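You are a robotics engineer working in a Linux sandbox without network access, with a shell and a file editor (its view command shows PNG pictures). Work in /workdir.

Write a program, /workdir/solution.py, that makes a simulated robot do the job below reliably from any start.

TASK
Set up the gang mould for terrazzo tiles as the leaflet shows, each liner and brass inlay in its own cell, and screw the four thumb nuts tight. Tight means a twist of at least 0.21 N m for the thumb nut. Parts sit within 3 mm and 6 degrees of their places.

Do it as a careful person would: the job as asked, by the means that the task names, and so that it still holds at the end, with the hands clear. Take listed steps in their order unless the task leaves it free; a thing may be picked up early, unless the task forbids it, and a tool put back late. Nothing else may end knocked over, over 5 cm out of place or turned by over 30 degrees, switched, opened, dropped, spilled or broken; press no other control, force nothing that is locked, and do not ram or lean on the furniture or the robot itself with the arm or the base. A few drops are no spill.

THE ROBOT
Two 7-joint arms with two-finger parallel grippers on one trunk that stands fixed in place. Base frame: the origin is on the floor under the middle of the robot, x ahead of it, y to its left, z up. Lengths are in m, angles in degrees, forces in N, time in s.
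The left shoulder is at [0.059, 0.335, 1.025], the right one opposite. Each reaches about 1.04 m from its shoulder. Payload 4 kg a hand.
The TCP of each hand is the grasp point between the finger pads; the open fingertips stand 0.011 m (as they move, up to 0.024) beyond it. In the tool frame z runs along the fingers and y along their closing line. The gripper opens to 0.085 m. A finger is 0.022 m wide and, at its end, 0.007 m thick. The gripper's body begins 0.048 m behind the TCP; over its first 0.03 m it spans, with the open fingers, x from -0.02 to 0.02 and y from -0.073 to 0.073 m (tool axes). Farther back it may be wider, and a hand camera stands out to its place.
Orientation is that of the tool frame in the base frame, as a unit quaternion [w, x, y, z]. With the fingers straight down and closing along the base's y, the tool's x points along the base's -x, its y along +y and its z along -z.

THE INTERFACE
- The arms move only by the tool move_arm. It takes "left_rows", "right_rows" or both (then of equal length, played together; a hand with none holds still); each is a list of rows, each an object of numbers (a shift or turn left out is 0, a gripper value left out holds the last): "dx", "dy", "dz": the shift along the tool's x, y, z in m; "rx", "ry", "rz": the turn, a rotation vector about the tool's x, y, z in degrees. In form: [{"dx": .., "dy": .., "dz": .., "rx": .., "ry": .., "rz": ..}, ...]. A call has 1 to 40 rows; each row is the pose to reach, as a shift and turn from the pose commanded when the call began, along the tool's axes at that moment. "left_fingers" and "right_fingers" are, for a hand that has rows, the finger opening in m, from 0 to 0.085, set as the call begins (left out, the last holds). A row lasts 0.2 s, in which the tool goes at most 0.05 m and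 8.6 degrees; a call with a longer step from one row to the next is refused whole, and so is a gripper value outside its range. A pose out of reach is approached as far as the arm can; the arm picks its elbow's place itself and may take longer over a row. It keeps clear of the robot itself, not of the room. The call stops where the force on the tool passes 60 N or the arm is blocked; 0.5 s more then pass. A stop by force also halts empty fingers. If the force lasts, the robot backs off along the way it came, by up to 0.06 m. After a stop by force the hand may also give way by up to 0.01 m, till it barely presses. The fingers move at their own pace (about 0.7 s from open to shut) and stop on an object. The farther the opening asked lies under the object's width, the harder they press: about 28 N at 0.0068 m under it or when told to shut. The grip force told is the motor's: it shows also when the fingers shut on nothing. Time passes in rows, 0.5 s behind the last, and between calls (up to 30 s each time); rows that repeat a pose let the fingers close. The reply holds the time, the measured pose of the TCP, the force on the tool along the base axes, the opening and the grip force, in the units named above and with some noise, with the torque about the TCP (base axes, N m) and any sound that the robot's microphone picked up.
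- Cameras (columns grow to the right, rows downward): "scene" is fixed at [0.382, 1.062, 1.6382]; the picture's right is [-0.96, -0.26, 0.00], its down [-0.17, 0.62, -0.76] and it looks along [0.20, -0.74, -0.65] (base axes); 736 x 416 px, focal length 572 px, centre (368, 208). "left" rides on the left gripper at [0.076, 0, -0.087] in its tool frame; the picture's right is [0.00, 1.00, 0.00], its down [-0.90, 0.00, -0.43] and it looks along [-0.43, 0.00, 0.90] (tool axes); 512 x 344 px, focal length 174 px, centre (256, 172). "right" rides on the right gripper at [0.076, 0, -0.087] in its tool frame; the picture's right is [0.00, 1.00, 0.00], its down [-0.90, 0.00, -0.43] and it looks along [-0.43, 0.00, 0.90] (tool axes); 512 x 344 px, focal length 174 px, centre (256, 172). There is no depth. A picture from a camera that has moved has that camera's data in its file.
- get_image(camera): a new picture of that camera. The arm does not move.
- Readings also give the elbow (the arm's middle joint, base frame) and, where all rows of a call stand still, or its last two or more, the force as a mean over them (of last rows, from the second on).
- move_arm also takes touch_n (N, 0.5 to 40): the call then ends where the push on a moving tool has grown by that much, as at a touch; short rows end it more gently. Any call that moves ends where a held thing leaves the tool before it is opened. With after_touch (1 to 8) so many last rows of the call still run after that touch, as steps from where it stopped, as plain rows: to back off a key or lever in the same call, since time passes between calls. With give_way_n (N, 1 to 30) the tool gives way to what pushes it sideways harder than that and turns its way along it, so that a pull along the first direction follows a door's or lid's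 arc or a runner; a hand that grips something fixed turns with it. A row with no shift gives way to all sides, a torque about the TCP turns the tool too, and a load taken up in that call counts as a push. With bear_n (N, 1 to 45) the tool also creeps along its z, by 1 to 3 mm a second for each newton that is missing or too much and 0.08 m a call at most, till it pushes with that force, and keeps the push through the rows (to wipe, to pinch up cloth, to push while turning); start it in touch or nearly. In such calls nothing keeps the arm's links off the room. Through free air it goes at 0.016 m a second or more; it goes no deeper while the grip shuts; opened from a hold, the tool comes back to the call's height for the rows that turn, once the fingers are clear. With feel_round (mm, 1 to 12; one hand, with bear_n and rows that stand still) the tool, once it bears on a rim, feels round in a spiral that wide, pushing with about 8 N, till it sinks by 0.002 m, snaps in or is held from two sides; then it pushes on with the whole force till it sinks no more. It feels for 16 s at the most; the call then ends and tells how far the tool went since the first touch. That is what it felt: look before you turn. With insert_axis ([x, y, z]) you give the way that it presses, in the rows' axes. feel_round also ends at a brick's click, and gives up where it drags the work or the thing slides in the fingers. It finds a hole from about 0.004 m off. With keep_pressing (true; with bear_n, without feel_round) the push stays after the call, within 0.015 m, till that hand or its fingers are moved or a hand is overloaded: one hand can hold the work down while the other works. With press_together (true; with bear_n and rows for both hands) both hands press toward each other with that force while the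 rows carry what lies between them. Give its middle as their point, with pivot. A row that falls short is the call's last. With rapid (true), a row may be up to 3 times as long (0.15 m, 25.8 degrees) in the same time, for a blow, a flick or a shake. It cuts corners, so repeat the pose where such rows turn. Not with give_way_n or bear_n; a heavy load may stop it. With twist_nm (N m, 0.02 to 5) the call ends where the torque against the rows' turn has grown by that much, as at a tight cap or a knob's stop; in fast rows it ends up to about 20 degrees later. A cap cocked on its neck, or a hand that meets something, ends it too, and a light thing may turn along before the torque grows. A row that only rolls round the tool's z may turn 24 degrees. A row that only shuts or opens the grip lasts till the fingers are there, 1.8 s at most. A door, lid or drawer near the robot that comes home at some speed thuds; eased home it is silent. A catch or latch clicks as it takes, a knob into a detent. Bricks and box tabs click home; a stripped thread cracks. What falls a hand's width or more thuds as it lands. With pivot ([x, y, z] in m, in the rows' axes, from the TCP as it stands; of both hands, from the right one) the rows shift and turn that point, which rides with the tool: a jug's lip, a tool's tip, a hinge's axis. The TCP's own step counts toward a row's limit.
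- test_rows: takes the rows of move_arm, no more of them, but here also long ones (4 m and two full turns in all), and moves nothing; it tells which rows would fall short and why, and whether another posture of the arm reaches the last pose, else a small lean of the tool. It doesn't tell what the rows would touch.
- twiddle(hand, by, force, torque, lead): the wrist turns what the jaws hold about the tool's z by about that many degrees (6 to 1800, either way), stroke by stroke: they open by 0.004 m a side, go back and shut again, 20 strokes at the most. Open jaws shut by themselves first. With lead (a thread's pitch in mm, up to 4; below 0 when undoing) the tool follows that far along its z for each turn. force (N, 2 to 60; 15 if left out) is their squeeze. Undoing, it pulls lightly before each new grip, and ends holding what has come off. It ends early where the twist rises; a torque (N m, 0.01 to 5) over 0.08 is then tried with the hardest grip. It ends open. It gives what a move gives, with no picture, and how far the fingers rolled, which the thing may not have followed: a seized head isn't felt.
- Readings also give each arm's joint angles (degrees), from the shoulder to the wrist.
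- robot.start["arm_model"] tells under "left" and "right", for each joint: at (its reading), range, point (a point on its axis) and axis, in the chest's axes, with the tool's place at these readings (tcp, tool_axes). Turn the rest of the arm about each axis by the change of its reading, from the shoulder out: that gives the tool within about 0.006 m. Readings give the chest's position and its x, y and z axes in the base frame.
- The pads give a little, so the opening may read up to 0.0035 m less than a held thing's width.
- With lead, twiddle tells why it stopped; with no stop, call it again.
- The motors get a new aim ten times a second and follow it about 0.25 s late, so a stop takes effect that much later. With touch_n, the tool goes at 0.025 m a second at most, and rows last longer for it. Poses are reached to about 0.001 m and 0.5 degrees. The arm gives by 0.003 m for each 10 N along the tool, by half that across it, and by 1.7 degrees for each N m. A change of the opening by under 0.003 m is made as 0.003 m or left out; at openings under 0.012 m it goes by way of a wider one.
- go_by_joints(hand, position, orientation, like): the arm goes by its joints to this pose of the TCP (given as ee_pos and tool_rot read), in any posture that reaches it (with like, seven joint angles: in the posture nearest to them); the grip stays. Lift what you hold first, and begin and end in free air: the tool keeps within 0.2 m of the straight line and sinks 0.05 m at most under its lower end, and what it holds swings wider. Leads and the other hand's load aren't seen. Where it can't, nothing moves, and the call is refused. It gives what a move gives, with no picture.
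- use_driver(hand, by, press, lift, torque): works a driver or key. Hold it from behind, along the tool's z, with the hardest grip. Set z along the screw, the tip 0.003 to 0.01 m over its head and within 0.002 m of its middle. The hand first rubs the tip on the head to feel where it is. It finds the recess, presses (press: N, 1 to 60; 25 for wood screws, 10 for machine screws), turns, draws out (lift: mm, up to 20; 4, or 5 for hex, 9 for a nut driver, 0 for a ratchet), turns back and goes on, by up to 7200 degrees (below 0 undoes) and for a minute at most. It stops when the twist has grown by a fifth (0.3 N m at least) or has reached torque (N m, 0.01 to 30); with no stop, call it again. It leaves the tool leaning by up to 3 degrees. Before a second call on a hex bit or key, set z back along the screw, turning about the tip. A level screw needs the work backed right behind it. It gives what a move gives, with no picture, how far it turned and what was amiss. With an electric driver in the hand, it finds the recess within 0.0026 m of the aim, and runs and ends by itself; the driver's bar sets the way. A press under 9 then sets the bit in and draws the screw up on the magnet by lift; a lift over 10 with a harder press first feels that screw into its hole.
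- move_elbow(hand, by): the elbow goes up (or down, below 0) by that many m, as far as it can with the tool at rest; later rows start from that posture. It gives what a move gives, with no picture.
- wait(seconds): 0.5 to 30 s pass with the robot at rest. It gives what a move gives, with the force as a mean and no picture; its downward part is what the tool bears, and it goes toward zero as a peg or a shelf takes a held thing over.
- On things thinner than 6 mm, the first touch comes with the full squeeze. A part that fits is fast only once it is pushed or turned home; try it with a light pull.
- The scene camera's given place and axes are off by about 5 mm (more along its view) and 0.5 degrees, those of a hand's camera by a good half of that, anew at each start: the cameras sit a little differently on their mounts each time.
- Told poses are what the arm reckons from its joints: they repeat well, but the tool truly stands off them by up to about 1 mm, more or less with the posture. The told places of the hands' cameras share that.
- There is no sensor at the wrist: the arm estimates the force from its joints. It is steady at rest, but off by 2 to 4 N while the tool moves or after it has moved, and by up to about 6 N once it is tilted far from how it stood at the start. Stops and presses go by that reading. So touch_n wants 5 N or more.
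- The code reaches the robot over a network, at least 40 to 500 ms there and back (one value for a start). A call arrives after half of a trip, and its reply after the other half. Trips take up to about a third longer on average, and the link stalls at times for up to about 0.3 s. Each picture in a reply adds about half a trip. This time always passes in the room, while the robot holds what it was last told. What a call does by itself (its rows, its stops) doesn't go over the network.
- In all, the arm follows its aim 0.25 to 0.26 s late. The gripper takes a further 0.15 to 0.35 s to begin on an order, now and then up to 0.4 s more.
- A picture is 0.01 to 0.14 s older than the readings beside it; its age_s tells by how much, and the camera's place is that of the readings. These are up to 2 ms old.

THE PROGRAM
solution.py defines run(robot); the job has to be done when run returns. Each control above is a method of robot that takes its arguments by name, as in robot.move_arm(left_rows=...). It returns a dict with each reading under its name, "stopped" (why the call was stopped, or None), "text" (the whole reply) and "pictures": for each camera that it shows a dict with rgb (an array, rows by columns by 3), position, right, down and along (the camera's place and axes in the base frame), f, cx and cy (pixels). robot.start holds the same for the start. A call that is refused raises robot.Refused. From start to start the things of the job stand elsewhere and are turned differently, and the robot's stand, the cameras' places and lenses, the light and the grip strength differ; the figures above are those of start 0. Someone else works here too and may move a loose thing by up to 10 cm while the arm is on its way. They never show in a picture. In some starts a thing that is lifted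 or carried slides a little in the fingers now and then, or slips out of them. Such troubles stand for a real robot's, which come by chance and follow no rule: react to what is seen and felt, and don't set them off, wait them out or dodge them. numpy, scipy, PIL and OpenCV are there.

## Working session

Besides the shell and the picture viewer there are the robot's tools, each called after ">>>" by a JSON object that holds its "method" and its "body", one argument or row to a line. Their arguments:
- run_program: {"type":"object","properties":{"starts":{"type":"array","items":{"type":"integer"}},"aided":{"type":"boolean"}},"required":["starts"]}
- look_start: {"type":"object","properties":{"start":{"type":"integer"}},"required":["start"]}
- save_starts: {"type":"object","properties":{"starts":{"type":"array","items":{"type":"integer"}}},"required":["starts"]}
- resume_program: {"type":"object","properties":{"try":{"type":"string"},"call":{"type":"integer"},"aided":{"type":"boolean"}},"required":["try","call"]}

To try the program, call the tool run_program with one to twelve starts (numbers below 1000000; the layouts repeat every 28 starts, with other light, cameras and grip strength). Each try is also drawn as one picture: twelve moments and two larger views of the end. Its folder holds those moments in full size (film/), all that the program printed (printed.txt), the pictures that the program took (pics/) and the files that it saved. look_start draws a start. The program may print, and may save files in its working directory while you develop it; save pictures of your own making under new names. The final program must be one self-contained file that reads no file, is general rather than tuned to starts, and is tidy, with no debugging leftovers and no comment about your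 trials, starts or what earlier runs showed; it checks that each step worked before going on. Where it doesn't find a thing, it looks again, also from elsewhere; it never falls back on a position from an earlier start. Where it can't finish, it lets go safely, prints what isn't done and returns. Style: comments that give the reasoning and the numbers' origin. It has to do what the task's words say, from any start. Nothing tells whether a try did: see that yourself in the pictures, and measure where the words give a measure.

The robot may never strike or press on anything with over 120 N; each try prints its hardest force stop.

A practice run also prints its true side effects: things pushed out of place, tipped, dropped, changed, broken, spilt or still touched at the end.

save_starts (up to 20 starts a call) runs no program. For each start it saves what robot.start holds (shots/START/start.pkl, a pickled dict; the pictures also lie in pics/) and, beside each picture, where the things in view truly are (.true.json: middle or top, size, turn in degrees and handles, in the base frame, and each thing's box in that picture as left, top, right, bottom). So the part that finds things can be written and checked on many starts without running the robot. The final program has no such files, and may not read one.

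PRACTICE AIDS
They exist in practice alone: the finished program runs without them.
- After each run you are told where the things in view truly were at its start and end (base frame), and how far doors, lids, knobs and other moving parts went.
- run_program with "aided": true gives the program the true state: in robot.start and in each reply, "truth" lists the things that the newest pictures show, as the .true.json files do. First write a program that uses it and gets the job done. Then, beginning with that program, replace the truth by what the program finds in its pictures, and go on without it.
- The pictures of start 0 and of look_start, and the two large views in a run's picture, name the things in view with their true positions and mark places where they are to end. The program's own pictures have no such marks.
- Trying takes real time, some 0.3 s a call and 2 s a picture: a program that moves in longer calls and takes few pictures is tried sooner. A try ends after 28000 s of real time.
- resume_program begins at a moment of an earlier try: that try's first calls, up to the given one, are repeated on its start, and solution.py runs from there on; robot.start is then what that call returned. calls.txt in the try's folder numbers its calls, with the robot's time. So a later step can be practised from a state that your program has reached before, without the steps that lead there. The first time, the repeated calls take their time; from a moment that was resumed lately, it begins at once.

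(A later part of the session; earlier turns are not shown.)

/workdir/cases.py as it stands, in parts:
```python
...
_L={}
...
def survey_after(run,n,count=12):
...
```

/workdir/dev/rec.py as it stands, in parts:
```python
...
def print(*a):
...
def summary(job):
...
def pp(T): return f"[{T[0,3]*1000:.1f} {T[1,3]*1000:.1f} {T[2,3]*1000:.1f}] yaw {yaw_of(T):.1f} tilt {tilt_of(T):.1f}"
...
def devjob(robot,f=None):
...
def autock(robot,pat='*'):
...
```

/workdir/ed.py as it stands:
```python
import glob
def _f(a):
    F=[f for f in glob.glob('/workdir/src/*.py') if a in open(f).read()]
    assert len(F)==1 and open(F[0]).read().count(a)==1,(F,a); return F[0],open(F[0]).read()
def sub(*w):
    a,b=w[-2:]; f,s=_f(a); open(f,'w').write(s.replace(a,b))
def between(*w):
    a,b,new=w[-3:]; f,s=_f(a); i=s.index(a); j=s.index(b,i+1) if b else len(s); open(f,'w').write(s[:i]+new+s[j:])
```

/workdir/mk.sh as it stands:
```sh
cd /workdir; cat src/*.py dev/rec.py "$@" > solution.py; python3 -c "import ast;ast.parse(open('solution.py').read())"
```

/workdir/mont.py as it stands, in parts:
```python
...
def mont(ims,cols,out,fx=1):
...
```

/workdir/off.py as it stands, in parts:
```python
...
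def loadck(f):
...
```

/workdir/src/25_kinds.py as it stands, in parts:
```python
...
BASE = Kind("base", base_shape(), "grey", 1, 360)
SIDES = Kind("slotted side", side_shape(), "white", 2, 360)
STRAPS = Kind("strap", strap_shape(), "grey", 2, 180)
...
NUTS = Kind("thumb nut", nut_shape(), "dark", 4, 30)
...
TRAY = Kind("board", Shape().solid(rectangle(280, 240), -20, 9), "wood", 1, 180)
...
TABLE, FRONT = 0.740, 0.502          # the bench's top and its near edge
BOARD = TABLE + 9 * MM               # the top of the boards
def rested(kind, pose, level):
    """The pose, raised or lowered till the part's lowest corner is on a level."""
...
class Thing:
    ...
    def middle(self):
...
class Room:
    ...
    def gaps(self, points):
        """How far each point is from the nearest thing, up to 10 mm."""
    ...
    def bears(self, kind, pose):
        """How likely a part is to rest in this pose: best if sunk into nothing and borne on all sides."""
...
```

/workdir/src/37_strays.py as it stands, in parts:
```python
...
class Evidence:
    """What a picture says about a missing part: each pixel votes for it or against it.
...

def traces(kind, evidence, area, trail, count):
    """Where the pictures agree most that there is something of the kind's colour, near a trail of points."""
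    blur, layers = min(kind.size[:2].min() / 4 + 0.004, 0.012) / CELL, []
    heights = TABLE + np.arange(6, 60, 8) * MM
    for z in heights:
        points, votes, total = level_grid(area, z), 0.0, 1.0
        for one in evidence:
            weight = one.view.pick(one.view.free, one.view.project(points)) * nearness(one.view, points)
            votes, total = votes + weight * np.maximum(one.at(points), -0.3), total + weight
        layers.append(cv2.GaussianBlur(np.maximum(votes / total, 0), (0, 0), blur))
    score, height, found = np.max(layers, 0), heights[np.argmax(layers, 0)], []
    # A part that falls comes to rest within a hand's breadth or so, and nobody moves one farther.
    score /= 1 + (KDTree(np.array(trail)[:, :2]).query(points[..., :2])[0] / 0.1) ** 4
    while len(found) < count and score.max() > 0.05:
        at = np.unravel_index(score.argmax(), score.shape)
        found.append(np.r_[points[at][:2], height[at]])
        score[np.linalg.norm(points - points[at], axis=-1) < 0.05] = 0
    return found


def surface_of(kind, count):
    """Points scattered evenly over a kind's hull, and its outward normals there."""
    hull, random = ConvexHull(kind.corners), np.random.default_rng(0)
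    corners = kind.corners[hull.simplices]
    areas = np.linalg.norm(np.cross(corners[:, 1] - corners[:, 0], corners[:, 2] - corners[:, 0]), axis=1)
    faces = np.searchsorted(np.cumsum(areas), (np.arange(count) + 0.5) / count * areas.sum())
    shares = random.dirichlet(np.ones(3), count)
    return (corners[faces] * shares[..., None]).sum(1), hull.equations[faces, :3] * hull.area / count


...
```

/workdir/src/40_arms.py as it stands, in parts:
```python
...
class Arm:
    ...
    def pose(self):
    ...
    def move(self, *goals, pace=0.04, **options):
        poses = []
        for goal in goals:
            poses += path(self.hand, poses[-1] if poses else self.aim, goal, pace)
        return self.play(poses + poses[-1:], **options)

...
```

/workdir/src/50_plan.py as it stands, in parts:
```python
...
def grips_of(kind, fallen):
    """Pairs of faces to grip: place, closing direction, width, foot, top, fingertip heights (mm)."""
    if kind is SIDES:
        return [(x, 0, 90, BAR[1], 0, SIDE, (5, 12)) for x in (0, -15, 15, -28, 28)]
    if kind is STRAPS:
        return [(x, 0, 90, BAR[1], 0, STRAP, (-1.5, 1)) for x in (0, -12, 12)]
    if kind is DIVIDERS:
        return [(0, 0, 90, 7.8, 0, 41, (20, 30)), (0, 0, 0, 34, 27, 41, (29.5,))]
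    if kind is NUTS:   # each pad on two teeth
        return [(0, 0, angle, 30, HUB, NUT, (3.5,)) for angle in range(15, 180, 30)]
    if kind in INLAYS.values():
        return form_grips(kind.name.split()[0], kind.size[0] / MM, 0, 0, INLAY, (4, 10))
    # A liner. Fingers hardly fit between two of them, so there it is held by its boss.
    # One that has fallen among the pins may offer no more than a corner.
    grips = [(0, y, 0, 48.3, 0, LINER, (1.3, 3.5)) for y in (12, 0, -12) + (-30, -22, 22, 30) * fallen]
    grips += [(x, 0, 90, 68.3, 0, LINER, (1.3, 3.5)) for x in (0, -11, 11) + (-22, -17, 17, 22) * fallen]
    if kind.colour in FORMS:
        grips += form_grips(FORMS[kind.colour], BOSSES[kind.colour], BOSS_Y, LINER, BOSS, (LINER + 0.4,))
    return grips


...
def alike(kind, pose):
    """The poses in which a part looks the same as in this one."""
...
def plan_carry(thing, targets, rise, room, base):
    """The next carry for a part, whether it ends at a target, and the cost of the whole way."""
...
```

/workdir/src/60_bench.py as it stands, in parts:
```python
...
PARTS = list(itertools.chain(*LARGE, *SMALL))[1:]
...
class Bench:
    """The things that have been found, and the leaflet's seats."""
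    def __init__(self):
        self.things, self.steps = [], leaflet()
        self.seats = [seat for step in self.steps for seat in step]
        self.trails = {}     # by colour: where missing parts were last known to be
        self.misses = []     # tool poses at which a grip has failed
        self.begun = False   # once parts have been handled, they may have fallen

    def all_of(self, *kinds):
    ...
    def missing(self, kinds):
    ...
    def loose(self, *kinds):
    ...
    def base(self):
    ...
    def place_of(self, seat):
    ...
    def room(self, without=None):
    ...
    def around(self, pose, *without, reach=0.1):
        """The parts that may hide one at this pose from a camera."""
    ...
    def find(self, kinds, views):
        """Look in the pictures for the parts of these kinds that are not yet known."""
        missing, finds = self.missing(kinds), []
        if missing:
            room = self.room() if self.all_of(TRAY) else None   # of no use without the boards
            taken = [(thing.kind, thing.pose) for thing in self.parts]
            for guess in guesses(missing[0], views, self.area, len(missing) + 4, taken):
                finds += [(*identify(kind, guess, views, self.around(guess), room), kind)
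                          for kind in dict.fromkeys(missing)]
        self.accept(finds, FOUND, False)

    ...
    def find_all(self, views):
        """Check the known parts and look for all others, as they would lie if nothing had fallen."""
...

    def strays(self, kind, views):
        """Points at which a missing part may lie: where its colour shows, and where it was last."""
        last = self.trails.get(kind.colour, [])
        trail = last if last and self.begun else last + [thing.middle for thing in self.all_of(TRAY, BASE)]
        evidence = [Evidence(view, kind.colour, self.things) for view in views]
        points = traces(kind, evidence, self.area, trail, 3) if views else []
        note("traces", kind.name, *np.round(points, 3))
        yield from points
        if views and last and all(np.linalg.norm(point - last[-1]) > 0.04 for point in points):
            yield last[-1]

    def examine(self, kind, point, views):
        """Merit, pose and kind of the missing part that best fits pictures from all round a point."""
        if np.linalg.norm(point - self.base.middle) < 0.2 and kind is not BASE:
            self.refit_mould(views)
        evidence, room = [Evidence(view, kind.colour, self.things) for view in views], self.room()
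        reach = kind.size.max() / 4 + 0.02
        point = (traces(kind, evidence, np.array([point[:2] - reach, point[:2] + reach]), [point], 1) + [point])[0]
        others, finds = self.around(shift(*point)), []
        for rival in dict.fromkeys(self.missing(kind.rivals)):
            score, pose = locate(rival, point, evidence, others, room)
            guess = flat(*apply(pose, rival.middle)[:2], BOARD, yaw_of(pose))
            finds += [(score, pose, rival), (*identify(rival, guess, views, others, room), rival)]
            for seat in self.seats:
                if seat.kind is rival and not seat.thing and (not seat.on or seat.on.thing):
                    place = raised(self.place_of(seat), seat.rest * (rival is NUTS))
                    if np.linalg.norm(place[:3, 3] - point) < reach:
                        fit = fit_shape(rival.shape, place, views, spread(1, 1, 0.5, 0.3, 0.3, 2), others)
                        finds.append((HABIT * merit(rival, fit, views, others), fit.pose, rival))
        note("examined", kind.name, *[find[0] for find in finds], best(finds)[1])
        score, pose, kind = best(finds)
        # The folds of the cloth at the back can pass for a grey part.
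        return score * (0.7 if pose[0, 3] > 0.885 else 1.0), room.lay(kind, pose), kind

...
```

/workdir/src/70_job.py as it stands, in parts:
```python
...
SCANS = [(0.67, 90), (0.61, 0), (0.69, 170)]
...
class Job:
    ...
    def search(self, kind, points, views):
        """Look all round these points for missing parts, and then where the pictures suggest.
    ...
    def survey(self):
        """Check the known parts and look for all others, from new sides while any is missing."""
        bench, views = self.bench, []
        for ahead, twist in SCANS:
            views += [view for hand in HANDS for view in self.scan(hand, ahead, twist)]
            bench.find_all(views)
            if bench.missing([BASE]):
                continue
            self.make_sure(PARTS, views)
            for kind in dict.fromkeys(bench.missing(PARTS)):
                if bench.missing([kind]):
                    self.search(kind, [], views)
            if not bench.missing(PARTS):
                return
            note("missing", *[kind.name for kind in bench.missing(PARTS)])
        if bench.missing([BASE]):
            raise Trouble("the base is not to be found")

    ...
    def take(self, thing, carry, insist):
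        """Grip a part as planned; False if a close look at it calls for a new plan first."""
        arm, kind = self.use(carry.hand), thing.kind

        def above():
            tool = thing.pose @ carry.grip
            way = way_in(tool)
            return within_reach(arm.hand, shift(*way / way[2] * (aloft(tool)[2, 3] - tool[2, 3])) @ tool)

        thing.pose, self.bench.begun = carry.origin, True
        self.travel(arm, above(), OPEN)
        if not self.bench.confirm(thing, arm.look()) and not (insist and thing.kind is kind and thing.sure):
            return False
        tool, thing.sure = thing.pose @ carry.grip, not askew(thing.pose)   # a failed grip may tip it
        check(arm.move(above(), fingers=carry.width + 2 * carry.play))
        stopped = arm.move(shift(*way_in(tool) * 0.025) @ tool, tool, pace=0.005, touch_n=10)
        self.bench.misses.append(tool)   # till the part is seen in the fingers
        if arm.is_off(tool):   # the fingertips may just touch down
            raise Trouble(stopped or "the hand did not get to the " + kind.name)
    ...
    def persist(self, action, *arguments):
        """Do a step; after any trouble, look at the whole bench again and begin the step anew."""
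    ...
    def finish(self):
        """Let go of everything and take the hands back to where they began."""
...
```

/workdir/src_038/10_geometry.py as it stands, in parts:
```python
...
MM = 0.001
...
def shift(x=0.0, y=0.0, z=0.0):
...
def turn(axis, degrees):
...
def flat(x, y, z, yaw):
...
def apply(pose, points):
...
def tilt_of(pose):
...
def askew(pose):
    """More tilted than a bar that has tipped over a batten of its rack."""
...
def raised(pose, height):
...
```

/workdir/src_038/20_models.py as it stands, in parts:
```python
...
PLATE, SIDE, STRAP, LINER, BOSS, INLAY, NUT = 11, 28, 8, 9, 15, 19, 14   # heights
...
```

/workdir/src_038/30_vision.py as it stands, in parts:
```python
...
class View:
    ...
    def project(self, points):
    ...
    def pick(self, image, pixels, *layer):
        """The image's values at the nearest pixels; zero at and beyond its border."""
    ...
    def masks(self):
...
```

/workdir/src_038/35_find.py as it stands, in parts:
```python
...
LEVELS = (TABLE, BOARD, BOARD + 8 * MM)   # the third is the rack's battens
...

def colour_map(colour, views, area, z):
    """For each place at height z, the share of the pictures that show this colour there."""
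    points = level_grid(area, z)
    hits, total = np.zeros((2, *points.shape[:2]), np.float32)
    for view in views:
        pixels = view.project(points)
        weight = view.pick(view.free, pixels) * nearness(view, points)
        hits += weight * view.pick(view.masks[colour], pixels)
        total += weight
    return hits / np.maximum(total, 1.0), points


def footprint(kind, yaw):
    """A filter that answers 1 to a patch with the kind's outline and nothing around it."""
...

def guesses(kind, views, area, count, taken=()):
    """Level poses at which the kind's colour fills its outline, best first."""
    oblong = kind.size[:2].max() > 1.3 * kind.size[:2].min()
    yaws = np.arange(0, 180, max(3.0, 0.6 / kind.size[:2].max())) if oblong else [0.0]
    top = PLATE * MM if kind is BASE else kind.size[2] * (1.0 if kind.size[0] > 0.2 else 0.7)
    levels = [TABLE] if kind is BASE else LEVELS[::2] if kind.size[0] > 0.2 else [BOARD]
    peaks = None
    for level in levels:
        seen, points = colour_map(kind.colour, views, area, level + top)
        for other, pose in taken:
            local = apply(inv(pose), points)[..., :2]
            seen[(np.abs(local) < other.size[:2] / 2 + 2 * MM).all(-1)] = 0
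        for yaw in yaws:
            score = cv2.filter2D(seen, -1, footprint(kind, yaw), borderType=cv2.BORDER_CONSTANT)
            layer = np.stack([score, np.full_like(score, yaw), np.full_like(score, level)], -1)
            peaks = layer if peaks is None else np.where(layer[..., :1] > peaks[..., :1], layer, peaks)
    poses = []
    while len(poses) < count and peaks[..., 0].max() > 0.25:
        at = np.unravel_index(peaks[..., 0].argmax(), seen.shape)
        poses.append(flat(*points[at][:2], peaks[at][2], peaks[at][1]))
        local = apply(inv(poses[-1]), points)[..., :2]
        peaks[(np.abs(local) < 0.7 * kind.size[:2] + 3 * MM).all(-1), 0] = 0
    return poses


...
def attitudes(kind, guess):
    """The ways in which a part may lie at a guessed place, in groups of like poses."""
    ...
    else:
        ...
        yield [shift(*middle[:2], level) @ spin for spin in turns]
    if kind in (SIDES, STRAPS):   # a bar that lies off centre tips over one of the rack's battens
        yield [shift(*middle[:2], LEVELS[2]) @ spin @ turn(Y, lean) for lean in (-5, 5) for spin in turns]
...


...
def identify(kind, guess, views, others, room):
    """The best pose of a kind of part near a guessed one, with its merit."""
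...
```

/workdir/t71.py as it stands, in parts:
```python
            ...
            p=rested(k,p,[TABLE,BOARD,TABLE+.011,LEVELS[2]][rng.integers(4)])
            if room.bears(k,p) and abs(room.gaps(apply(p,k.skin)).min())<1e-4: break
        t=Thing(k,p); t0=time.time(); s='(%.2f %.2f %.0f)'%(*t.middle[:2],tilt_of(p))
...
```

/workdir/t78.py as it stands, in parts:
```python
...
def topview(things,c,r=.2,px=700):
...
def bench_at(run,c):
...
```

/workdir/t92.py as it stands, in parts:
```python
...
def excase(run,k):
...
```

```bash
cd /workdir; python3 - <<'E'
from ed import *
sub('''    if kind in (SIDES, STRAPS):   # a bar that lies off''','''    if kind is NUTS:   # one that has fallen lies on its head as often as not
        yield [shift(*middle[:2], level + NUT * MM) @ spin @ turn(X, 180) for level in LEVELS[:2] for spin in turns]
    if kind in (SIDES, STRAPS):   # a bar that lies off''')
sub('''def traces(kind, evidence, area, trail, count):
    """Where the pictures agree most that there is something of the kind's colour, near a trail of points."""''','''def traces(kind, evidence, area, trail):
    """Where the pictures agree most that there is something of the kind's colour, near a trail of points."""''')
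sub("    score, height, found = np.max(layers, 0), heights[np.argmax(layers, 0)], []\n","    score, height = np.max(layers, 0), heights[np.argmax(layers, 0)]\n")
between("    while len(found) < count and score.max() > 0.05:","def surface_of",'''    while score.max() > 0.05:
        at = np.unravel_index(score.argmax(), score.shape)
        yield np.r_[points[at][:2], height[at]]
        score[np.linalg.norm(points - points[at], axis=-1) < 0.05] = 0


''')
between("    def strays(self, kind, views):","    def examine(",'''    def strays(self, kind, views):
        """New points at which a missing part may lie: where its colour shows, and where it was last."""
        def new(point):
            return all(other is not kind or np.linalg.norm(point[:2] - old[:2]) > 0.025
                       for other, old in self.searched)

        last = self.trails.get(kind.colour, [])
        trail = last if last and self.begun else last + [thing.middle for thing in self.all_of(TRAY, BASE)]
        if views:
            evidence = [Evidence(view, kind.colour, self.things) for view in views]
            yield from itertools.islice(filter(new, traces(kind, evidence, self.area, trail)), 3)
            yield from filter(new, last[-1:])

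''')
sub('''        point = (traces(kind, evidence, np.array([point[:2] - reach, point[:2] + reach]), [point], 1) + [point])[0]
''','''        self.searched.append((kind, point))
        point = next(traces(kind, evidence, np.array([point[:2] - reach, point[:2] + reach]), [point]), point)
''')
sub('''        self.misses = []     # tool''','''        self.searched = []   # kinds and points that have been examined during this survey
        self.misses = []     # tool''')
sub('''        bench, views = self.bench, []
        for ahead, twist in SCANS:''','''        bench, views = self.bench, []
        bench.searched.clear()
        for ahead, twist in SCANS:''')
E
grep -n 'examined thumb nut 0.[3-9]\|found thumb' runs/038_start133/trace.txt | tail -8 | cut -c1-120; grep '^!! [0-9]' runs/038_start133/trace.txt | tail -4 | cut -c1-80
cat > t94.py <<'E'
from t78 import *
import time
G=Bench.examine.__globals__
G['note']=lambda *w: print('   ',*[pp(x) if isinstance(x,np.ndarray) else x for x in w]) if w[0] in('found','gone') else None
# replay the first scan of the survey after a call
for a in sys.argv[1:]:
    run,c=a.split(':'); c=int(c); V,_=survey_after(run,c); b=bench_at(run,V[0].n); b.begun=True
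    for s in b.seats:
        if s.kind is NUTS:
            for t in b.loose(NUTS):
                if np.linalg.norm(t.pose[:2,3]-b.place_of(s)[:2,3])<.004: s.thing=t
    print(a,'missing',[k.name for k in b.missing(PARTS)]); t0=time.time(); b.find_all(V); print('  still',[k.name for k in b.missing(PARTS)],round(time.time()-t0))
E
python3 t94.py 038_start133:1198 038_start136:1362 038_start136:1730 038_start130:1675 038_start130:1756 038_start133:1135
```

```text
742:  found thumb nut [683.7 -36.5 793.7] yaw -88.1 tilt 0.1
764:  found thumb nut [764.8 -212.3 749.0] yaw 19.0 tilt 0.0
768:  examined thumb nut 0.44 0.14 [771.0 -211.7 753.9] yaw 142.7 tilt 32.6
770:  found thumb nut [771.0 -211.7 753.9] yaw 142.7 tilt 32.6
803:  found thumb nut [817.5 141.2 745.5] yaw 18.7 tilt 37.6
878:  found thumb nut [817.7 141.5 745.6] yaw 19.3 tilt 38.2
895:  examined thumb nut 0.48 0.14 [727.0 -147.6 763.4] yaw -90.9 tilt 180.0
897:  found thumb nut [727.0 -147.6 763.0] yaw -90.9 tilt 180.0
!! 2429 s #1063: TEST DROP of thumb nut at 9/10
!! 2608 s #1135: TEST DROP of thumb nut at 6/16
!! 2735 s #1198: TEST DROP of thumb nut at 4/11
!! 3328 s #1406: the thumb nut can't be set in as it is held
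038_start133:1198 missing ['thumb nut']
    gone divider 0.17115323551869419
    found thumb nut [817.54 141.20 745.54] yaw 18.67 tilt 37.55
  still ['divider'] 10
038_start136:1362 missing ['divider', 'thumb nut', 'thumb nut']
  still ['divider', 'thumb nut', 'thumb nut'] 13
038_start136:1730 missing ['divider', 'thumb nut', 'thumb nut']
  still ['divider', 'thumb nut', 'thumb nut'] 13
038_start130:1675 missing ['thumb nut']
  still ['thumb nut'] 12
038_start130:1756 missing ['thumb nut']
  still ['thumb nut'] 12
038_start133:1135 missing ['thumb nut']
    found thumb nut [764.76 -212.32 749.00] yaw 18.97 tilt 0.00
  still [] 9
```

```bash
cd /workdir; cat > t95.py <<'E'
from t78 import *
ims=[]
for run,c,p in [('038_start130',1675,(716,-151,756)),('038_start136',1362,(682,-19,747)),('038_start133',1198,(727,-148,756)),('038_start133',1198,(817,141,752))]:
    V,_=survey_after(run,c); b=bench_at(run,V[0].n); b.begun=True; p=np.array(p)*MM
    taken=[(t.kind,t.pose) for t in b.parts]; g=guesses(NUTS,V,b.area,12,taken)
    print([(x[:2,3]*1000).round().astype(int).tolist() for x in g])
    seen,pts=colour_map('dark',V,np.array([p[:2]-.03,p[:2]+.03]),BOARD+.01); print(' score',cv2.filter2D(seen,-1,footprint(NUTS,0),borderType=cv2.BORDER_CONSTANT)[10:20,10:20].max())
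    s,po=identify(NUTS,flat(*p[:2],BOARD,0),V,b.around(shift(*p)),b.room()); print(' ',round(s,2),pp(po))
    ev=[Evidence(v,'dark',b.things) for v in V]; import itertools
    print('  ',[(x*1000).round().astype(int).tolist() for x in itertools.islice(traces(NUTS,ev,b.area,[p]),5)])
    for v in sorted(V,key=lambda v:np.linalg.norm(v.eye-p))[:2]:
        u=v.project(p).astype(int); sl=np.s_[max(u[1]-25,0):u[1]+25,max(u[0]-25,0):u[0]+25]
        im=v.rgb[sl][...,::-1].copy(); m=im.copy(); m[v.masks['dark'][sl]]=(255,0,255)
        ims+= [cv2.resize(x,(180,180),interpolation=cv2.INTER_NEAREST) for x in (im,m) if x.size]
mont(ims,8,'v/a.png')
E
python3 t95.py
```

```text
[[932, -489], [940, -385], [920, -75], [908, -167], [928, -17], [932, -185], [946, -363], [906, -367], [924, -335], [916, -463], [940, 11]]
 score 0.20434278
  0.32 [715.69 -150.11 763.68] yaw 137.35 tilt 177.01
   [[712, -143, 754]]
[[936, -238], [882, -276], [934, -390], [938, -278], [920, -368], [906, -310], [914, -272], [506, 58], [506, -62], [506, -38], [682, -20], [506, 36]]
 score 0.27245316
  0.44 [682.48 -18.46 754.28] yaw -160.88 tilt 178.81
   [[710, 106, 794], [682, -22, 746], [646, 48, 746]]
[[934, -489], [782, -129], [734, -103], [810, 141], [746, -131], [932, -331], [940, -383], [908, -367], [506, -59], [946, -65], [506, 35], [756, -109]]
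 score 0.23743719
  0.39 [726.92 -147.76 763.27] yaw 162.31 tilt 178.83
   [[722, -143, 754]]
[[934, -489], [782, -129], [734, -103], [810, 141], [746, -131], [932, -331], [940, -383], [908, -367], [506, -59], [946, -65], [506, 35], [756, -109]]
 score 0.45081928
  0.2 [817.57 141.15 745.54] yaw 18.79 tilt 37.46
   [[716, 69, 778]]
```

View /workdir/v/a.png

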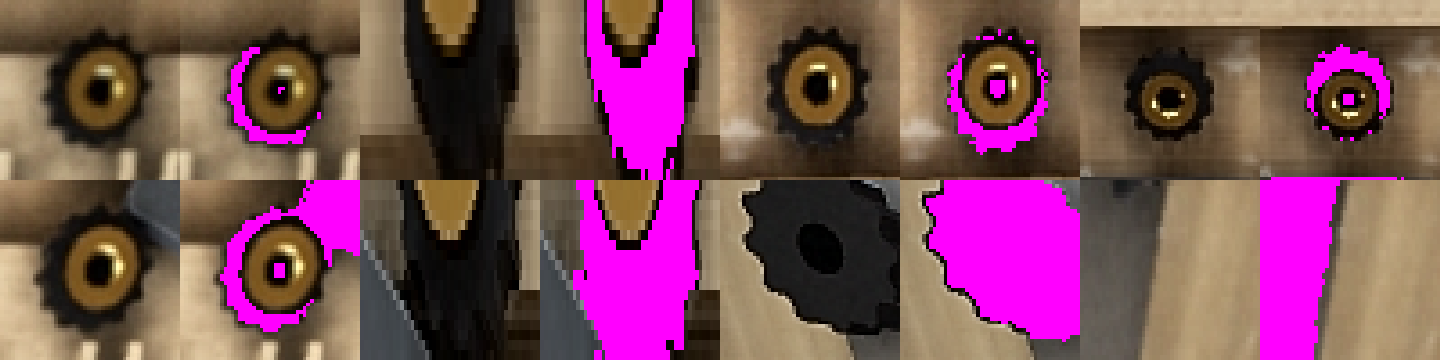

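```bash
cd /workdir; python3 - <<'E'
from ed import *
sub('''def colour_map(colour, views, area, z):
    """For each place at height z, the share of the pictures that show this colour there."""''','''def colour_map(colours, views, area, z):
    """For each place at height z, the share of the pictures that show one of the colours there."""''')
sub("        hits += weight * view.pick(view.masks[colour], pixels)\n","        hits += weight * np.any([view.pick(view.masks[colour], pixels) for colour in colours], 0)\n")
sub('''def guesses(kind, views, area, count, taken=()):
    """Level poses at which the kind's colour fills its outline, best first."""''','''def closeness(points, trail, reach):
    """A weight that falls from 1 to 0 where points are farther than the reach from a trail."""
    return 1 / (1 + (KDTree(np.array(trail)[:, :2]).query(points[..., :2])[0] / reach) ** 4)


def guesses(kind, views, area, count, taken, trail):
    """Level poses at which the kind's colour fills its outline, best first; near a trail, if there is one."""
    colours = [kind.colour] + ["brass", "yellow"] * (kind is NUTS and bool(trail))   # its hub may be up by now''')
sub("colour_map(kind.colour, views, area, level + top)","colour_map(colours, views, area, level + top)")
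sub('''    poses = []
    while len(poses) < count and peaks''','''    peaks[..., 0] *= closeness(points, trail, 0.2) if trail else 1
    poses = []
    while len(poses) < count and peaks''')
sub("    score /= 1 + (KDTree(np.array(trail)[:, :2]).query(points[..., :2])[0] / 0.1) ** 4\n","    score *= closeness(points, trail, 0.1)\n")
sub('''            for guess in guesses(missing[0], views, self.area, len(missing) + 4, taken):''','''            trail = self.trails.get(missing[0].colour) if self.begun else None
            for guess in guesses(missing[0], views, self.area, len(missing) + 4, taken, trail):''')
E
sed -i 's/b=bench_at(run,V\[0\].n); b.begun=True$/b=bench_at(run,V[0].n); b.begun=True; L=logs(run); i=max(k for k,l in enumerate(L) if l.get("held") and l["n"]<=c); o=[p for n,p in L[i]["things"] if n==L[i]["held"][0]]; tool=L[i]["aim"]; b.trails={ALLK[L[i]["held"][0]].colour:list(np.linspace(tool[:3,3],b.base.pose[:3,3],20))}/' t94.py
python3 t94.py 038_start133:1198 038_start136:1362 038_start136:1730 038_start130:1675 038_start130:1756 038_start133:1135
```

```text
038_start133:1198 missing ['thumb nut']
    gone divider 0.17115323551869419
    found thumb nut [726.91 -147.76 763.27] yaw 156.85 tilt 178.80
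  still ['divider'] 10
038_start136:1362 missing ['divider', 'thumb nut', 'thumb nut']
    found thumb nut [682.48 -18.46 754.28] yaw -160.23 tilt 178.80
  still ['divider', 'thumb nut'] 12
038_start136:1730 missing ['divider', 'thumb nut', 'thumb nut']
    found thumb nut [630.84 -23.17 754.09] yaw 69.84 tilt 179.64
  still ['divider', 'thumb nut'] 12
038_start130:1675 missing ['thumb nut']
    found thumb nut [715.69 -150.11 763.68] yaw 136.41 tilt 177.03
  still [] 10
038_start130:1756 missing ['thumb nut']
    found thumb nut [656.50 -98.06 756.58] yaw 143.02 tilt 167.57
  still [] 11
038_start133:1135 missing ['thumb nut']
    found thumb nut [764.76 -212.32 749.00] yaw 18.97 tilt 0.00
  still [] 10
```

```bash
cd /workdir; python3 - <<'E'
from ed import *
sub('''        bench.searched.clear()
''','')
sub("        thing.pose, self.bench.begun = carry.origin, True\n","        thing.pose, self.bench.begun, self.bench.searched = carry.origin, True, []\n")
sub("that have been examined during this survey","that have been examined since a part was last handled")
sub("def traces(kind, evidence, area, trail):","def traces(kind, evidence, area, trail, reach=0.1):")
sub("    # A part that falls comes to rest within a hand's breadth or so, and nobody moves one farther.\n    score *= closeness(points, trail, 0.1)\n","    score *= closeness(points, trail, reach)\n")
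between("    def strays(self, kind, views):","    def examine(",'''    def strays(self, kind, views):
        """New points at which a missing part may lie: where its colour shows, and where it was last."""
        def new(point):
            return all(other is not kind or np.linalg.norm(point[:2] - old[:2]) > 0.025
                       for other, old in self.searched)

        last = self.trails.get(kind.colour, [])
        trail = last if last and self.begun else last + [thing.middle for thing in self.all_of(TRAY, BASE)]
        # A part that falls mostly comes to rest within a hand's breadth; the search widens as it goes on.
        reach = max(0.1, 0.02 * sum(other is kind for other, _ in self.searched))
        if views:
            evidence = [Evidence(view, kind.colour, self.things) for view in views]
            yield from itertools.islice(filter(new, traces(kind, evidence, self.area, trail, reach)), 3)
            yield from filter(new, last[-1:])

''')
E
cat t76.py; ls runs | grep -c .
```

```text
from cases import *
import time
G=Bench.find.__globals__; _id=G['identify']; ALL=[]
def ident(k,*a):
    r=_id(k,*a); ALL.append((k,*r,a[0])); return r
G['identify']=ident
for run in sys.argv[1:]:
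    L=logs(run); le={}
    for l in L[:14]:
        if l['wood'] is not None and l['cam'] not in le: le[l['cam']]=logview(l).lens
    for l in L:
        if l['cam'] not in le and l['wood'] is not None: le[l['cam']]=logview(l).lens
    V=[logview(l,le[l['cam']]) for l in L[:12]]; b=Bench(); ALL.clear(); t0=time.time()
    b.find_all(V); print(run,[k.name for k in b.missing(PARTS)],round(time.time()-t0),[(t.kind.name,round(tilt_of(t.pose))) for t in b.things if not t.sure])
    for k,m,p,g in ALL:
        if b.missing([k]) or (not all(t.sure for t in b.all_of(k)) and len(sys.argv)<4): print('   ',k.name,round(m,2),pp(p),pp(g))
91
```

```bash
cd /workdir; for f in runs/03[0-8]*/trace.txt; do awk -v f=$(basename $(dirname $f)) '/\[look/{n=$3} /^  examined/{k++; s=0; for(i=3;i<=6;i++) if($i ~ /^0\.[0-9]+$/ && $i>s) s=$i; if (s>=0.28 && $NF>20) print f":"k, $2, s, $(NF-6),$(NF-5),$(NF-4),$NF}' $f; done | awk '{key=substr($1,1,index($1,":")) $2 int($NF/10) substr($4,1,3); if(!(key in s)){s[key]=1; print}}' > excases.txt; wc -l excases.txt; cat excases.txt | awk '{print $1,$2,$3,$NF}' | tr '\n' ';'
```

```text
51 excases.txt
030_start0:2 square 0.43 20.6;030_start0:9 thumb 0.55 37.3;030_start7:3 round 0.41 24.1;030_start7:11 thumb 0.51 41.6;030_start7:39 divider 0.41 90.0;030_start7:41 divider 0.36 87.4;030_start8:72 divider 0.38 71.5;031_start12:1 hexagon 0.4 26.4;031_start5:2 thumb 0.53 39.9;031_start9:1 thumb 0.51 40.0;031_start9:6 thumb 0.52 39.2;032_start46:3 hexagon 0.35 90.0;032_start48:2 slotted 0.51 90.0;032_start49:34 divider 0.42 90.0;032_start54:1 round 0.51 20.3;032_start55:1 square 0.45 26.2;036_start112:3 thumb 0.51 37.7;036_start113:2 thumb 0.51 42.0;036_start114:1 square 0.45 23.4;036_start115:2 thumb 0.53 37.7;036_start99:1 square 0.31 20.5;036_start99:2 round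 0.3 20.3;037_start112:3 thumb 0.49 37.8;037_start117:2 thumb 0.52 39.8;037_start119:3 round 0.44 23.9;037_start119:4 thumb 0.53 41.6;037_start120:3 yellow 0.36 150.6;037_start121:1 thumb 0.53 39.4;037_start121:2 thumb 0.5 39.2;038_start130:8 slotted 0.52 90.0;038_start130:9 slotted 0.53 90.0;038_start130:11 blue 0.44 168.2;038_start130:12 blue 0.44 90.0;038_start130:13 yellow 0.52 140.3;038_start130:18 divider 0.3 90.0;038_start130:22 yellow 0.42 53.8;038_start130:43 divider 0.28 156.8;038_start130:56 thumb 0.42 180.0;038_start130:57 thumb 0.37 161.9;038_start133:14 square 0.38 90.0;038_start133:15 divider 0.37 90.0;038_start133:16 divider 0.43 102.8;038_start133:22 thumb 0.44 32.6;038_start133:28 divider 0.32 82.9;038_start133:35 thumb 0.48 180.0;038_start136:2 round 0.38 20.9;038_start136:4 slotted 0.56 90.0;038_start136:9 divider 0.38 86.0;038_start136:13 divider 0.5 86.6;038_start136:53 thumb 0.48 180.0;038_start136:74 thumb 0.47 180.0;
```

```bash
cd /workdir; cat > t96.py <<'E'
from t92 import *
G['note']=lambda *a:None
C=[l.split() for l in open('excases.txt')][int(sys.argv[1])::2]
for c in C:
    run,k=c[0].split(':')
    try: b,kind,p,V,l,lg=excase(run,int(k))
    except Exception as e: print(c[0],'ERR',e); continue
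    r=b.examine(kind,p,V); was=np.array([float(x.strip('[]')) for x in re.search(r'\[(.*)\]',l).group(1).split()]); 
    d=np.linalg.norm(r[1][:3,3]*1000-was); dt=tilt_of(r[1])-float(c[-1])
    if d>4 or abs(dt)>5 or r[0]<float(c[2])-.04: print(c[0],r[2].name,c[2],'->',round(r[0],2),'d',round(d,1),'tilt',c[-1],round(tilt_of(r[1])),flush=True)
print('done',len(C))
E
(python3 t96.py 0 > o0.txt 2>&1 &) ; python3 t96.py 1 > o1.txt 2>&1; sleep 20; cat o0.txt o1.txt
```

```text
037_start120:3 yellow liner 0.36 -> 0.52 d 9.9 tilt 150.6 30
038_start130:43 divider 0.28 -> 0.19 d 1.9 tilt 156.8 157
done 26
038_start130:11 blue liner 0.44 -> 0.44 d 9.5 tilt 168.2 12
038_start130:13 yellow liner 0.52 -> 0.46 d 8.7 tilt 140.3 40
done 25
```

```bash
cd /workdir; sed -i 's/if room.bears(k,p) and/if room.bears(k,p)==1 and/' t71.py; ls runs/037_start112/ | tr '\n' ' '; (python3 t71.py runs/037_start112/ck_2.pkl 1 4 > o0.txt 2>&1 &) ; python3 t71.py runs/037_start117/ck_base.pkl 2 4 > o1.txt 2>&1; sleep 30; cat o0.txt o1.txt | cut -c1-260
```

```text
calls.txt ck_1.pkl ck_10.pkl ck_11.pkl ck_12.pkl ck_13.pkl ck_14.pkl ck_15.pkl ck_16.pkl ck_17.pkl ck_18.pkl ck_19.pkl ck_2.pkl ck_20.pkl ck_3.pkl ck_4.pkl ck_5.pkl ck_6.pkl ck_7.pkl ck_8.pkl ck_9.pkl ck_base.pkl film film.png log.pkl pics printed.txt replies.txt solution.py trace.txt divider (0.64 0.01 90) l0>0/1 r45>45/6 l0>0/0 6s | (0.55 -0.24 90) r25>65/5 l0>0/0 2s | (0.65 -0.33 90) r25>65/6 l0>0/0 2s | (0.75 -0.36 90) r20>20/3 l45>45/6 l0>0/0 5s
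thumb nut (0.57 -0.02 180) r25>65/6 r50>40/5 l0>0/1 8s | (0.58 -0.11 90) r15>15/1 l50>40/5 l0>0/1 8s | (0.82 -0.16 90) l60>30/8 l0>0/1 3s | (0.64 0.18 180) r25>65/6 r50>40/5 l0>0/1 7s
red liner (0.56 0.01 180) r40>50/3 l65>25/6 l0>0/1 13s | (0.74 -0.38 180) r25>65/4 l35>55/8 l0>0/1 12s | (0.64 -0.33 180) l50>40/5 r55>35/5 l0>0/1 12s | (0.63 -0.34 180) r40>50/6 l65>25/6 l0>0/1 15s
green liner (0.80 -0.11 0) r20>20/2 l10>10/1 1s | (0.61 -0.36 0) r10>10/2 0s | (0.62 0.01 0) l10>10/1 0s | (0.60 0.00 0) r10>10/1 0s
square inlay (0.57 -0.13 90) r0>0/1 r50>40/4 l5>5/1 8s | (0.63 -0.31 90) l65>25/5 l5>5/1 3s | (0.81 -0.35 90) r10>10/1 r50>40/4 l5>5/1 7s | (0.76 -0.21 90) r35>35/7 r50>40/4 l5>5/1 9s
hexagon inlay (0.81 -0.31 90) r65>25/5 r10>10/1 3s | (0.80 -0.30 90) r10>10/1 l50>40/5 r10>10/1 7s | (0.74 0.06 90) l10>10/1 r50>40/5 r10>10/1 7s | (0.67 -0.30 90) r35>55/7 r10>10/1 2s
round inlay (0.56 -0.02 90) r40>50/5 l0>0/1 7s | (0.77 -0.34 90) r45>45/4 l0>0/1 8s | (0.58 0.04 90) r65>25/4 l0>0/1 8s | (0.74 -0.29 90) r0>0/1 r50>40/4 l0>0/1 15s
strap (0.61 0.36 0) NONE 7s | (0.80 0.34 0) NONE 6s | (0.80 0.43 0) NONE 7s | (0.75 0.32 0) l30>30/4 0s
divider (0.73 -0.06 90) r50>40/7 l0>0/0 2s | (0.71 0.12 90) l0>0/1 r25>65/6 l0>0/0 4s | (0.63 -0.39 90) r25>65/6 l0>0/0 1s | (0.65 0.02 90) r25>65/7 l0>0/0 1s
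thumb nut (0.81 0.03 180) l25>65/6 r50>40/5 l0>0/1 7s | (0.59 -0.37 90) r35>55/8 l0>0/1 3s | (0.62 -0.08 180) r25>65/6 l65>25/6 l0>0/1 9s | (0.59 -0.29 90) r35>55/7 l0>0/1 3s
red liner (0.62 0.04 180) l45>45/4 r55>35/5 l0>0/1 11s | (0.70 -0.02 180) r5>5/1 l45>45/4 r55>35/5 l0>0/1 17s | (0.78 -0.00 180) r40>50/3 r55>35/5 l0>0/1 10s | (0.57 0.04 180) l45>45/4 r55>35/5 l0>0/1 10s
green liner (0.75 -0.03 180) r40>50/6 r55>35/5 l0>0/1 9s | (0.69 -0.30 0) r15>15/2 0s | (0.62 -0.05 0) l0>0/1 0s | (0.80 0.11 180) r40>50/6 l50>40/5 l0>0/1 8s
square inlay (0.60 -0.25 90) r50>40/4 l0>0/0 3s | (0.76 -0.09 90) r10>10/1 r65>25/4 l0>0/0 7s | (0.74 0.04 90) l30>60/8 l0>0/0 2s | (0.80 -0.05 90) l25>25/2 r50>40/4 l0>0/0 7s
hexagon inlay (0.70 -0.19 90) r5>5/1 l65>25/5 l5>5/1 8s | (0.74 0.01 90) r15>15/1 l65>25/5 l5>5/1 7s | (0.78 0.17 90) l10>10/1 r65>25/5 l10>10/1 8s | (0.78 -0.28 90) r10>10/1 l65>25/5 l5>5/1 7s
round inlay (0.69 -0.31 90) r33>60/8 l0>0/0 7s | (0.80 -0.40 90) r33>60/11 l0>0/0 7s | (0.82 -0.18 90) r15>0/1 l65>25/4 l0>0/0 18s | (0.78 -0.26 90) r33>60/10 l0>0/0 8s
slotted side (0.78 0.23 90) l20>59/14 l0>0/2 l20>20/1 10s | (0.69 0.38 0) l15>15/2 0s | (0.77 -0.03 0) l20>20/1 l15>15/2 4s | (0.81 0.08 90) l20>59/14 l0>0/2 l20>20/1 7s
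strap (0.77 0.23 0) l10>10/6 l15>15/2 5s | (0.77 -0.02 0) l15>15/3 0s | (0.80 0.10 0) l25>25/3 0s | (0.59 0.43 0) l15>15/2 0s
```

```bash
cd /workdir; cat > t97.py <<'E'
from t78 import *
rng=np.random.default_rng(3); b=loadck('runs/037_start112/ck_14.pkl'); k=STRAPS; ims=[]; n=0
seat=next(s for s in b.seats if s.kind is k and not s.thing); first=b.loose(k)[0]; room=b.room(first)
for rep in range(24):
    for _ in range(50000):
        p=rested(k,shift(rng.uniform(.6,.8),rng.uniform(0,.5))@turn(Z,rng.uniform(0,360)),[TABLE,BOARD,TABLE+.011,LEVELS[2],.779,.792,.795][rng.integers(7)])
        if room.bears(k,p)==1 and abs(room.gaps(apply(p,k.skin)).min())<3e-4: break
    t=Thing(k,p); c,direct,cost=plan_carry(t,alike(k,raised(b.place_of(seat),seat.rest)),seat.entry+.005,room,b.base.pose)
    print(pp(p),round(cost,1),end=' | ')
    if not c and len(ims)<3: ims.append(topview([x for x in b.things if x is not first]+[t],p[:3,3],.2,400))
if ims: mont(ims,3,'v/a.png')
E
python3 t97.py; grep -A3 'plan strap' runs/037_start112/trace.txt | grep gripped | cut -c1-140;  grep -A12 'plan strap' runs/037_start112/trace.txt | grep '^down' | cut -c1-140
```

```text
[713.40 460.54 749.00] yaw 74.08 tilt 0.00 inf | [682.95 356.58 749.00] yaw -94.28 tilt 0.00 4.5 | [674.17 246.41 757.00] yaw 162.32 tilt 0.00 6.7 | [710.63 454.84 749.00] yaw -107.78 tilt 0.00 inf | [632.72 238.85 757.00] yaw 65.26 tilt 0.00 3.6 | [627.30 298.68 757.00] yaw 6.05 tilt 0.00 6.8 | [799.62 430.15 749.00] yaw 118.58 tilt 0.00 9.4 | [729.54 36.10 792.00] yaw 22.26 tilt 0.00 3.6 | [734.68 357.04 749.00] yaw -87.50 tilt 0.00 4.5 | [750.96 68.75 795.00] yaw 62.03 tilt 0.00 8.3 | [639.09 263.40 757.00] yaw 12.27 tilt 0.00 6.8 | [742.65 11.99 792.00] yaw 92.35 tilt 0.00 3.6 | [767.72 460.13 749.00] yaw -45.90 tilt 0.00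 inf | [777.96 73.29 779.00] yaw 13.71 tilt 0.00 4.7 | [698.45 77.63 779.00] yaw 172.25 tilt 0.00 6.8 | [689.69 140.07 779.00] yaw -15.13 tilt 0.00 inf | [768.72 0.16 795.00] yaw -45.22 tilt 0.00 3.7 | [608.72 122.04 749.00] yaw -86.18 tilt 0.00 4.5 | [747.50 90.58 792.00] yaw -95.83 tilt 0.00 3.9 | [698.68 316.64 757.00] yaw 11.32 tilt 0.00 6.7 | [794.53 233.34 751.00] yaw -158.91 tilt 0.00 4.6 | [743.11 124.65 792.00] yaw -83.00 tilt 0.00 3.6 | [733.21 276.81 757.00] yaw 151.62 tilt 0.00 4.4 | [684.42 309.01 749.00] yaw 96.39 tilt 0.00 4.5 | gripped 30.2 l [686.8 377.1 782.1] e [ 0.4 -0.3  0.3] [ 0.09 -0.14  0.09] F [-1.3  1.9  0.6] Tq [-0.19, -0.35, 0.08] w 30.0 33.6 t 831.9  
gripped 30.2 l [605.  210.3 773. ] e [-0.2  0.  -0.1] [ 0.17 -0.19 -0.18] F [-0.8  0.9  1.9] Tq [-0.19, -0.27, 0.43] w 30.0 34.1 t 863.5  
gripped 30.2 l [682.  434.4 781. ] e [-0.   0.1  0.8] [ 0.1  -0.24 -0.06] F [-0.6  2.6 -0.3] Tq [-0.54, -0.29, 0.01] w 30.0 33.6 t 896.7  
down 1.0 l [797.3  54.7 803.7] e [ 0.2 -0.5  4. ] [-0.17  0.18 -0.12] F [-2.4  1.2  5.9] Tq [0.06, 0.0, 0.32] w 30.0 33.9 t 878.2  
down 8.9 l [698.4  37.7 811.2] e [-0.5 -0.4  1.9] [ 0.25 -0.02  0.02] F [-1.2  1.4 -0.3] Tq [-0.28, -0.32, 0.14] w 30.0 34.0 t 913.0  4 (lef
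```

```bash
cd /workdir; python3 - <<'E'
from ed import *
sub("for x in (0, -15, 15, -28, 28)]\n    if kind is STRAPS:","for x in (0, -15, 15, -28, 28) + (-42, 42) * fallen]\n    if kind is STRAPS:")
sub("(-1.5, 1)) for x in (0, -12, 12)]","(-1.5, 1)) for x in (0, -12, 12) + (-42, -28, 28, 42) * fallen]")
E
grep -h 'checkpoint' runs/038_start133/trace.txt | sed -n 4p;  grep -h 'checkpoint' runs/038_start130/trace.txt | sed -n 7p; grep -h 'checkpoint' runs/038_start136/trace.txt | sed -n 15p
cat > dev/e16.py <<'E'
def run(robot):
    job=devjob(robot,autock(robot,'038_start13*'))
    b=job.bench; b.begun=True
    for t in b.loose(*PARTS):
        if askew(t.pose): t.sure=False
    try:
        todo=[st for st in b.steps if not all(s.done for s in st)]
        for st in todo[:2 if todo[0] is b.steps[0] else 1]:
            n=0
            while not all(s.done for s in st) and n<2: job.persist(job.advance,st); n+=1
    except Trouble as e: print('GIVE UP',e)
    job.finish(); summary(job)
E
bash mk.sh dev/e16.py; head -3 runs/038_start133/calls.txt; for s in 133 130 136; do wc -l runs/038_start$s/calls.txt; done
```

```text
== checkpoint 2 call 220 t 451.4 cpu 94
== checkpoint 5 call 712 t 1601.2 cpu 314
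== checkpoint 13 call 870 t 1909.7 cpu 361
1 2.6 s go_by_joints
2 6.3 s go_by_joints
3 8.4 s move_arm
1467 runs/038_start133/calls.txt
1878 runs/038_start130/calls.txt
2940 runs/038_start136/calls.txt
```

>>> {"method": "resume_program", "body": {
  "try": "038_start133",
  "call": 220,
  "aided": true
}}

```text
start 133: the program ran to its end; ended at 581 s after 56 calls; force stops 0; side effects: none; picture: runs/039_start133/film.png
truly, at the start (base frame, m): gang mould base middle [0.749, 0.03, 0.767], turned -93.0 degrees; slotted side middle [0.655, 0.26, 0.771], turned -4.0 degrees; clamp strap middle [0.667, 0.431, 0.761], turned -4.0 degrees; slotted side middle [0.659, 0.316, 0.771], turned -4.0 degrees; clamp strap middle [0.663, 0.374, 0.761], turned -4.0 degrees; divider middle [0.585, -0.195, 0.77], turned -90.0 degrees; divider middle [0.635, -0.195, 0.77], turned -90.0 degrees; divider middle [0.685, -0.195, 0.77], turned -90.0 degrees; divider middle [0.735, -0.195, 0.77], turned -90.0 degrees; divider middle [0.785, -0.195, 0.77], turned -90.0 degrees; round inlay middle [0.804, -0.302, 0.758], turned 128.0 degrees; red liner middle [0.59, 0.006, 0.756], turned -90.0 degrees; square inlay middle [0.529, -0.338, 0.755], turned 127.0 degrees; blue liner middle [0.59, 0.162, 0.756], turned -90.0 degrees; green liner middle [0.602, -0.084, 0.755], turned 123.0 degrees; hexagon inlay middle [0.709, -0.292, 0.758], turned -117.0 degrees
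truly, at the end (base frame, m): gang mould base middle [0.733, 0.053, 0.767], turned -87.0 degrees; slotted side middle [0.783, 0.054, 0.765], turned 92.0 degrees; clamp strap middle [0.667, 0.431, 0.761], turned -4.0 degrees; slotted side middle [0.683, 0.05, 0.765], turned -87.0 degrees; clamp strap middle [0.663, 0.374, 0.761], turned -4.0 degrees; divider middle [0.585, -0.195, 0.77], turned -90.0 degrees; divider middle [0.635, -0.195, 0.77], turned -90.0 degrees; divider middle [0.685, -0.195, 0.77], turned -90.0 degrees; divider middle [0.735, -0.195, 0.77], turned -90.0 degrees; divider middle [0.785, -0.195, 0.77], turned -90.0 degrees; round inlay middle [0.804, -0.302, 0.758], turned 128.0 degrees; red liner middle [0.73, 0.14, 0.758], turned -88.0 degrees; square inlay middle [0.529, -0.338, 0.755], turned 127.0 degrees; blue liner middle [0.59, 0.162, 0.756], turned -90.0 degrees; green liner middle [0.735, 0.024, 0.757], turned -88.0 degrees; yellow liner middle [0.59, 0.084, 0.756], turned -90.0 degrees
resuming /workdir/runs/038_start133/ck_2.pkl 0.1
seats 4 tight 0 calls 276 cpu 16
```

>>> {"method": "resume_program", "body": {
  "try": "038_start130",
  "call": 712,
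  "aided": true
}}

```text
start 130: the program ran to its end; ended at 3380 s after 603 calls; force stops 0; side effects: gang base is still touched; picture: runs/040_start130/film.png
truly, at the start (base frame, m): gang mould base middle [0.749, 0.07, 0.767], turned -92.0 degrees; slotted side middle [0.685, 0.264, 0.771], turned 0.0 degrees; clamp strap middle [0.685, 0.436, 0.761], turned 0.0 degrees; slotted side middle [0.644, 0.329, 0.771], turned -179.0 degrees; clamp strap middle [0.685, 0.379, 0.761], turned 0.0 degrees; divider middle [0.585, -0.195, 0.77], turned -90.0 degrees; divider middle [0.635, -0.195, 0.77], turned -90.0 degrees; divider middle [0.685, -0.195, 0.77], turned -90.0 degrees; divider middle [0.735, -0.195, 0.77], turned -90.0 degrees; divider middle [0.785, -0.195, 0.77], turned -90.0 degrees; round inlay middle [0.8, -0.279, 0.758], turned -165.0 degrees; red liner middle [0.59, 0.006, 0.756], turned -90.0 degrees; square inlay middle [0.605, -0.284, 0.758], turned -90.0 degrees; blue liner middle [0.579, 0.191, 0.756], turned 93.0 degrees; green liner middle [0.611, -0.082, 0.755], turned 133.0 degrees; hexagon inlay middle [0.533, -0.169, 0.755], turned -32.0 degrees
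truly, at the end (base frame, m): gang mould base middle [0.733, 0.075, 0.767], turned -86.0 degrees; slotted side middle [0.683, 0.071, 0.77], turned 94.0 degrees; clamp strap middle [0.685, 0.436, 0.761], turned 0.0 degrees; slotted side middle [0.783, 0.078, 0.765], turned 94.0 degrees; clamp strap middle [0.685, 0.379, 0.761], turned 0.0 degrees; round inlay middle [0.8, -0.279, 0.758], turned -165.0 degrees; red liner middle [0.727, 0.162, 0.758], turned -85.0 degrees; blue liner middle [0.731, 0.104, 0.758], turned -86.0 degrees; green liner middle [0.735, 0.046, 0.757], turned -86.0 degrees; hexagon inlay middle [0.533, -0.169, 0.755], turned -32.0 degrees; yellow liner middle [0.735, -0.032, 0.758], turned -112.0 degrees; liner board middle [0.59, 0.045, 0.744], turned -90.0 degrees; mould leaflet middle [1.013, 0.001, 0.873], turned -97.0 degrees; divider board middle [0.685, -0.26, 0.748], turned -90.0 degrees; bar board middle [0.685, 0.35, 0.748], turned -90.0 degrees
resuming /workdir/runs/038_start130/ck_5.pkl 0.0
seats 5 tight 0 calls 1315 cpu 406
1844 s: the slotted side, plain side does not go in
2096 s: the slotted side has stayed behind
2235 s: the slotted side has stayed behind
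2427 s: the slotted side has stayed behind
2573 s: no way was found to bring the yellow liner
2735 s: no way was found to bring the yellow liner
2894 s: no way was found to bring the yellow liner
3060 s: no way was found to bring the yellow liner
3216 s: no way was found to bring the yellow liner
3352 s: no way was found to bring the yellow liner
GIVE UP no way was found to bring the yellow liner
```

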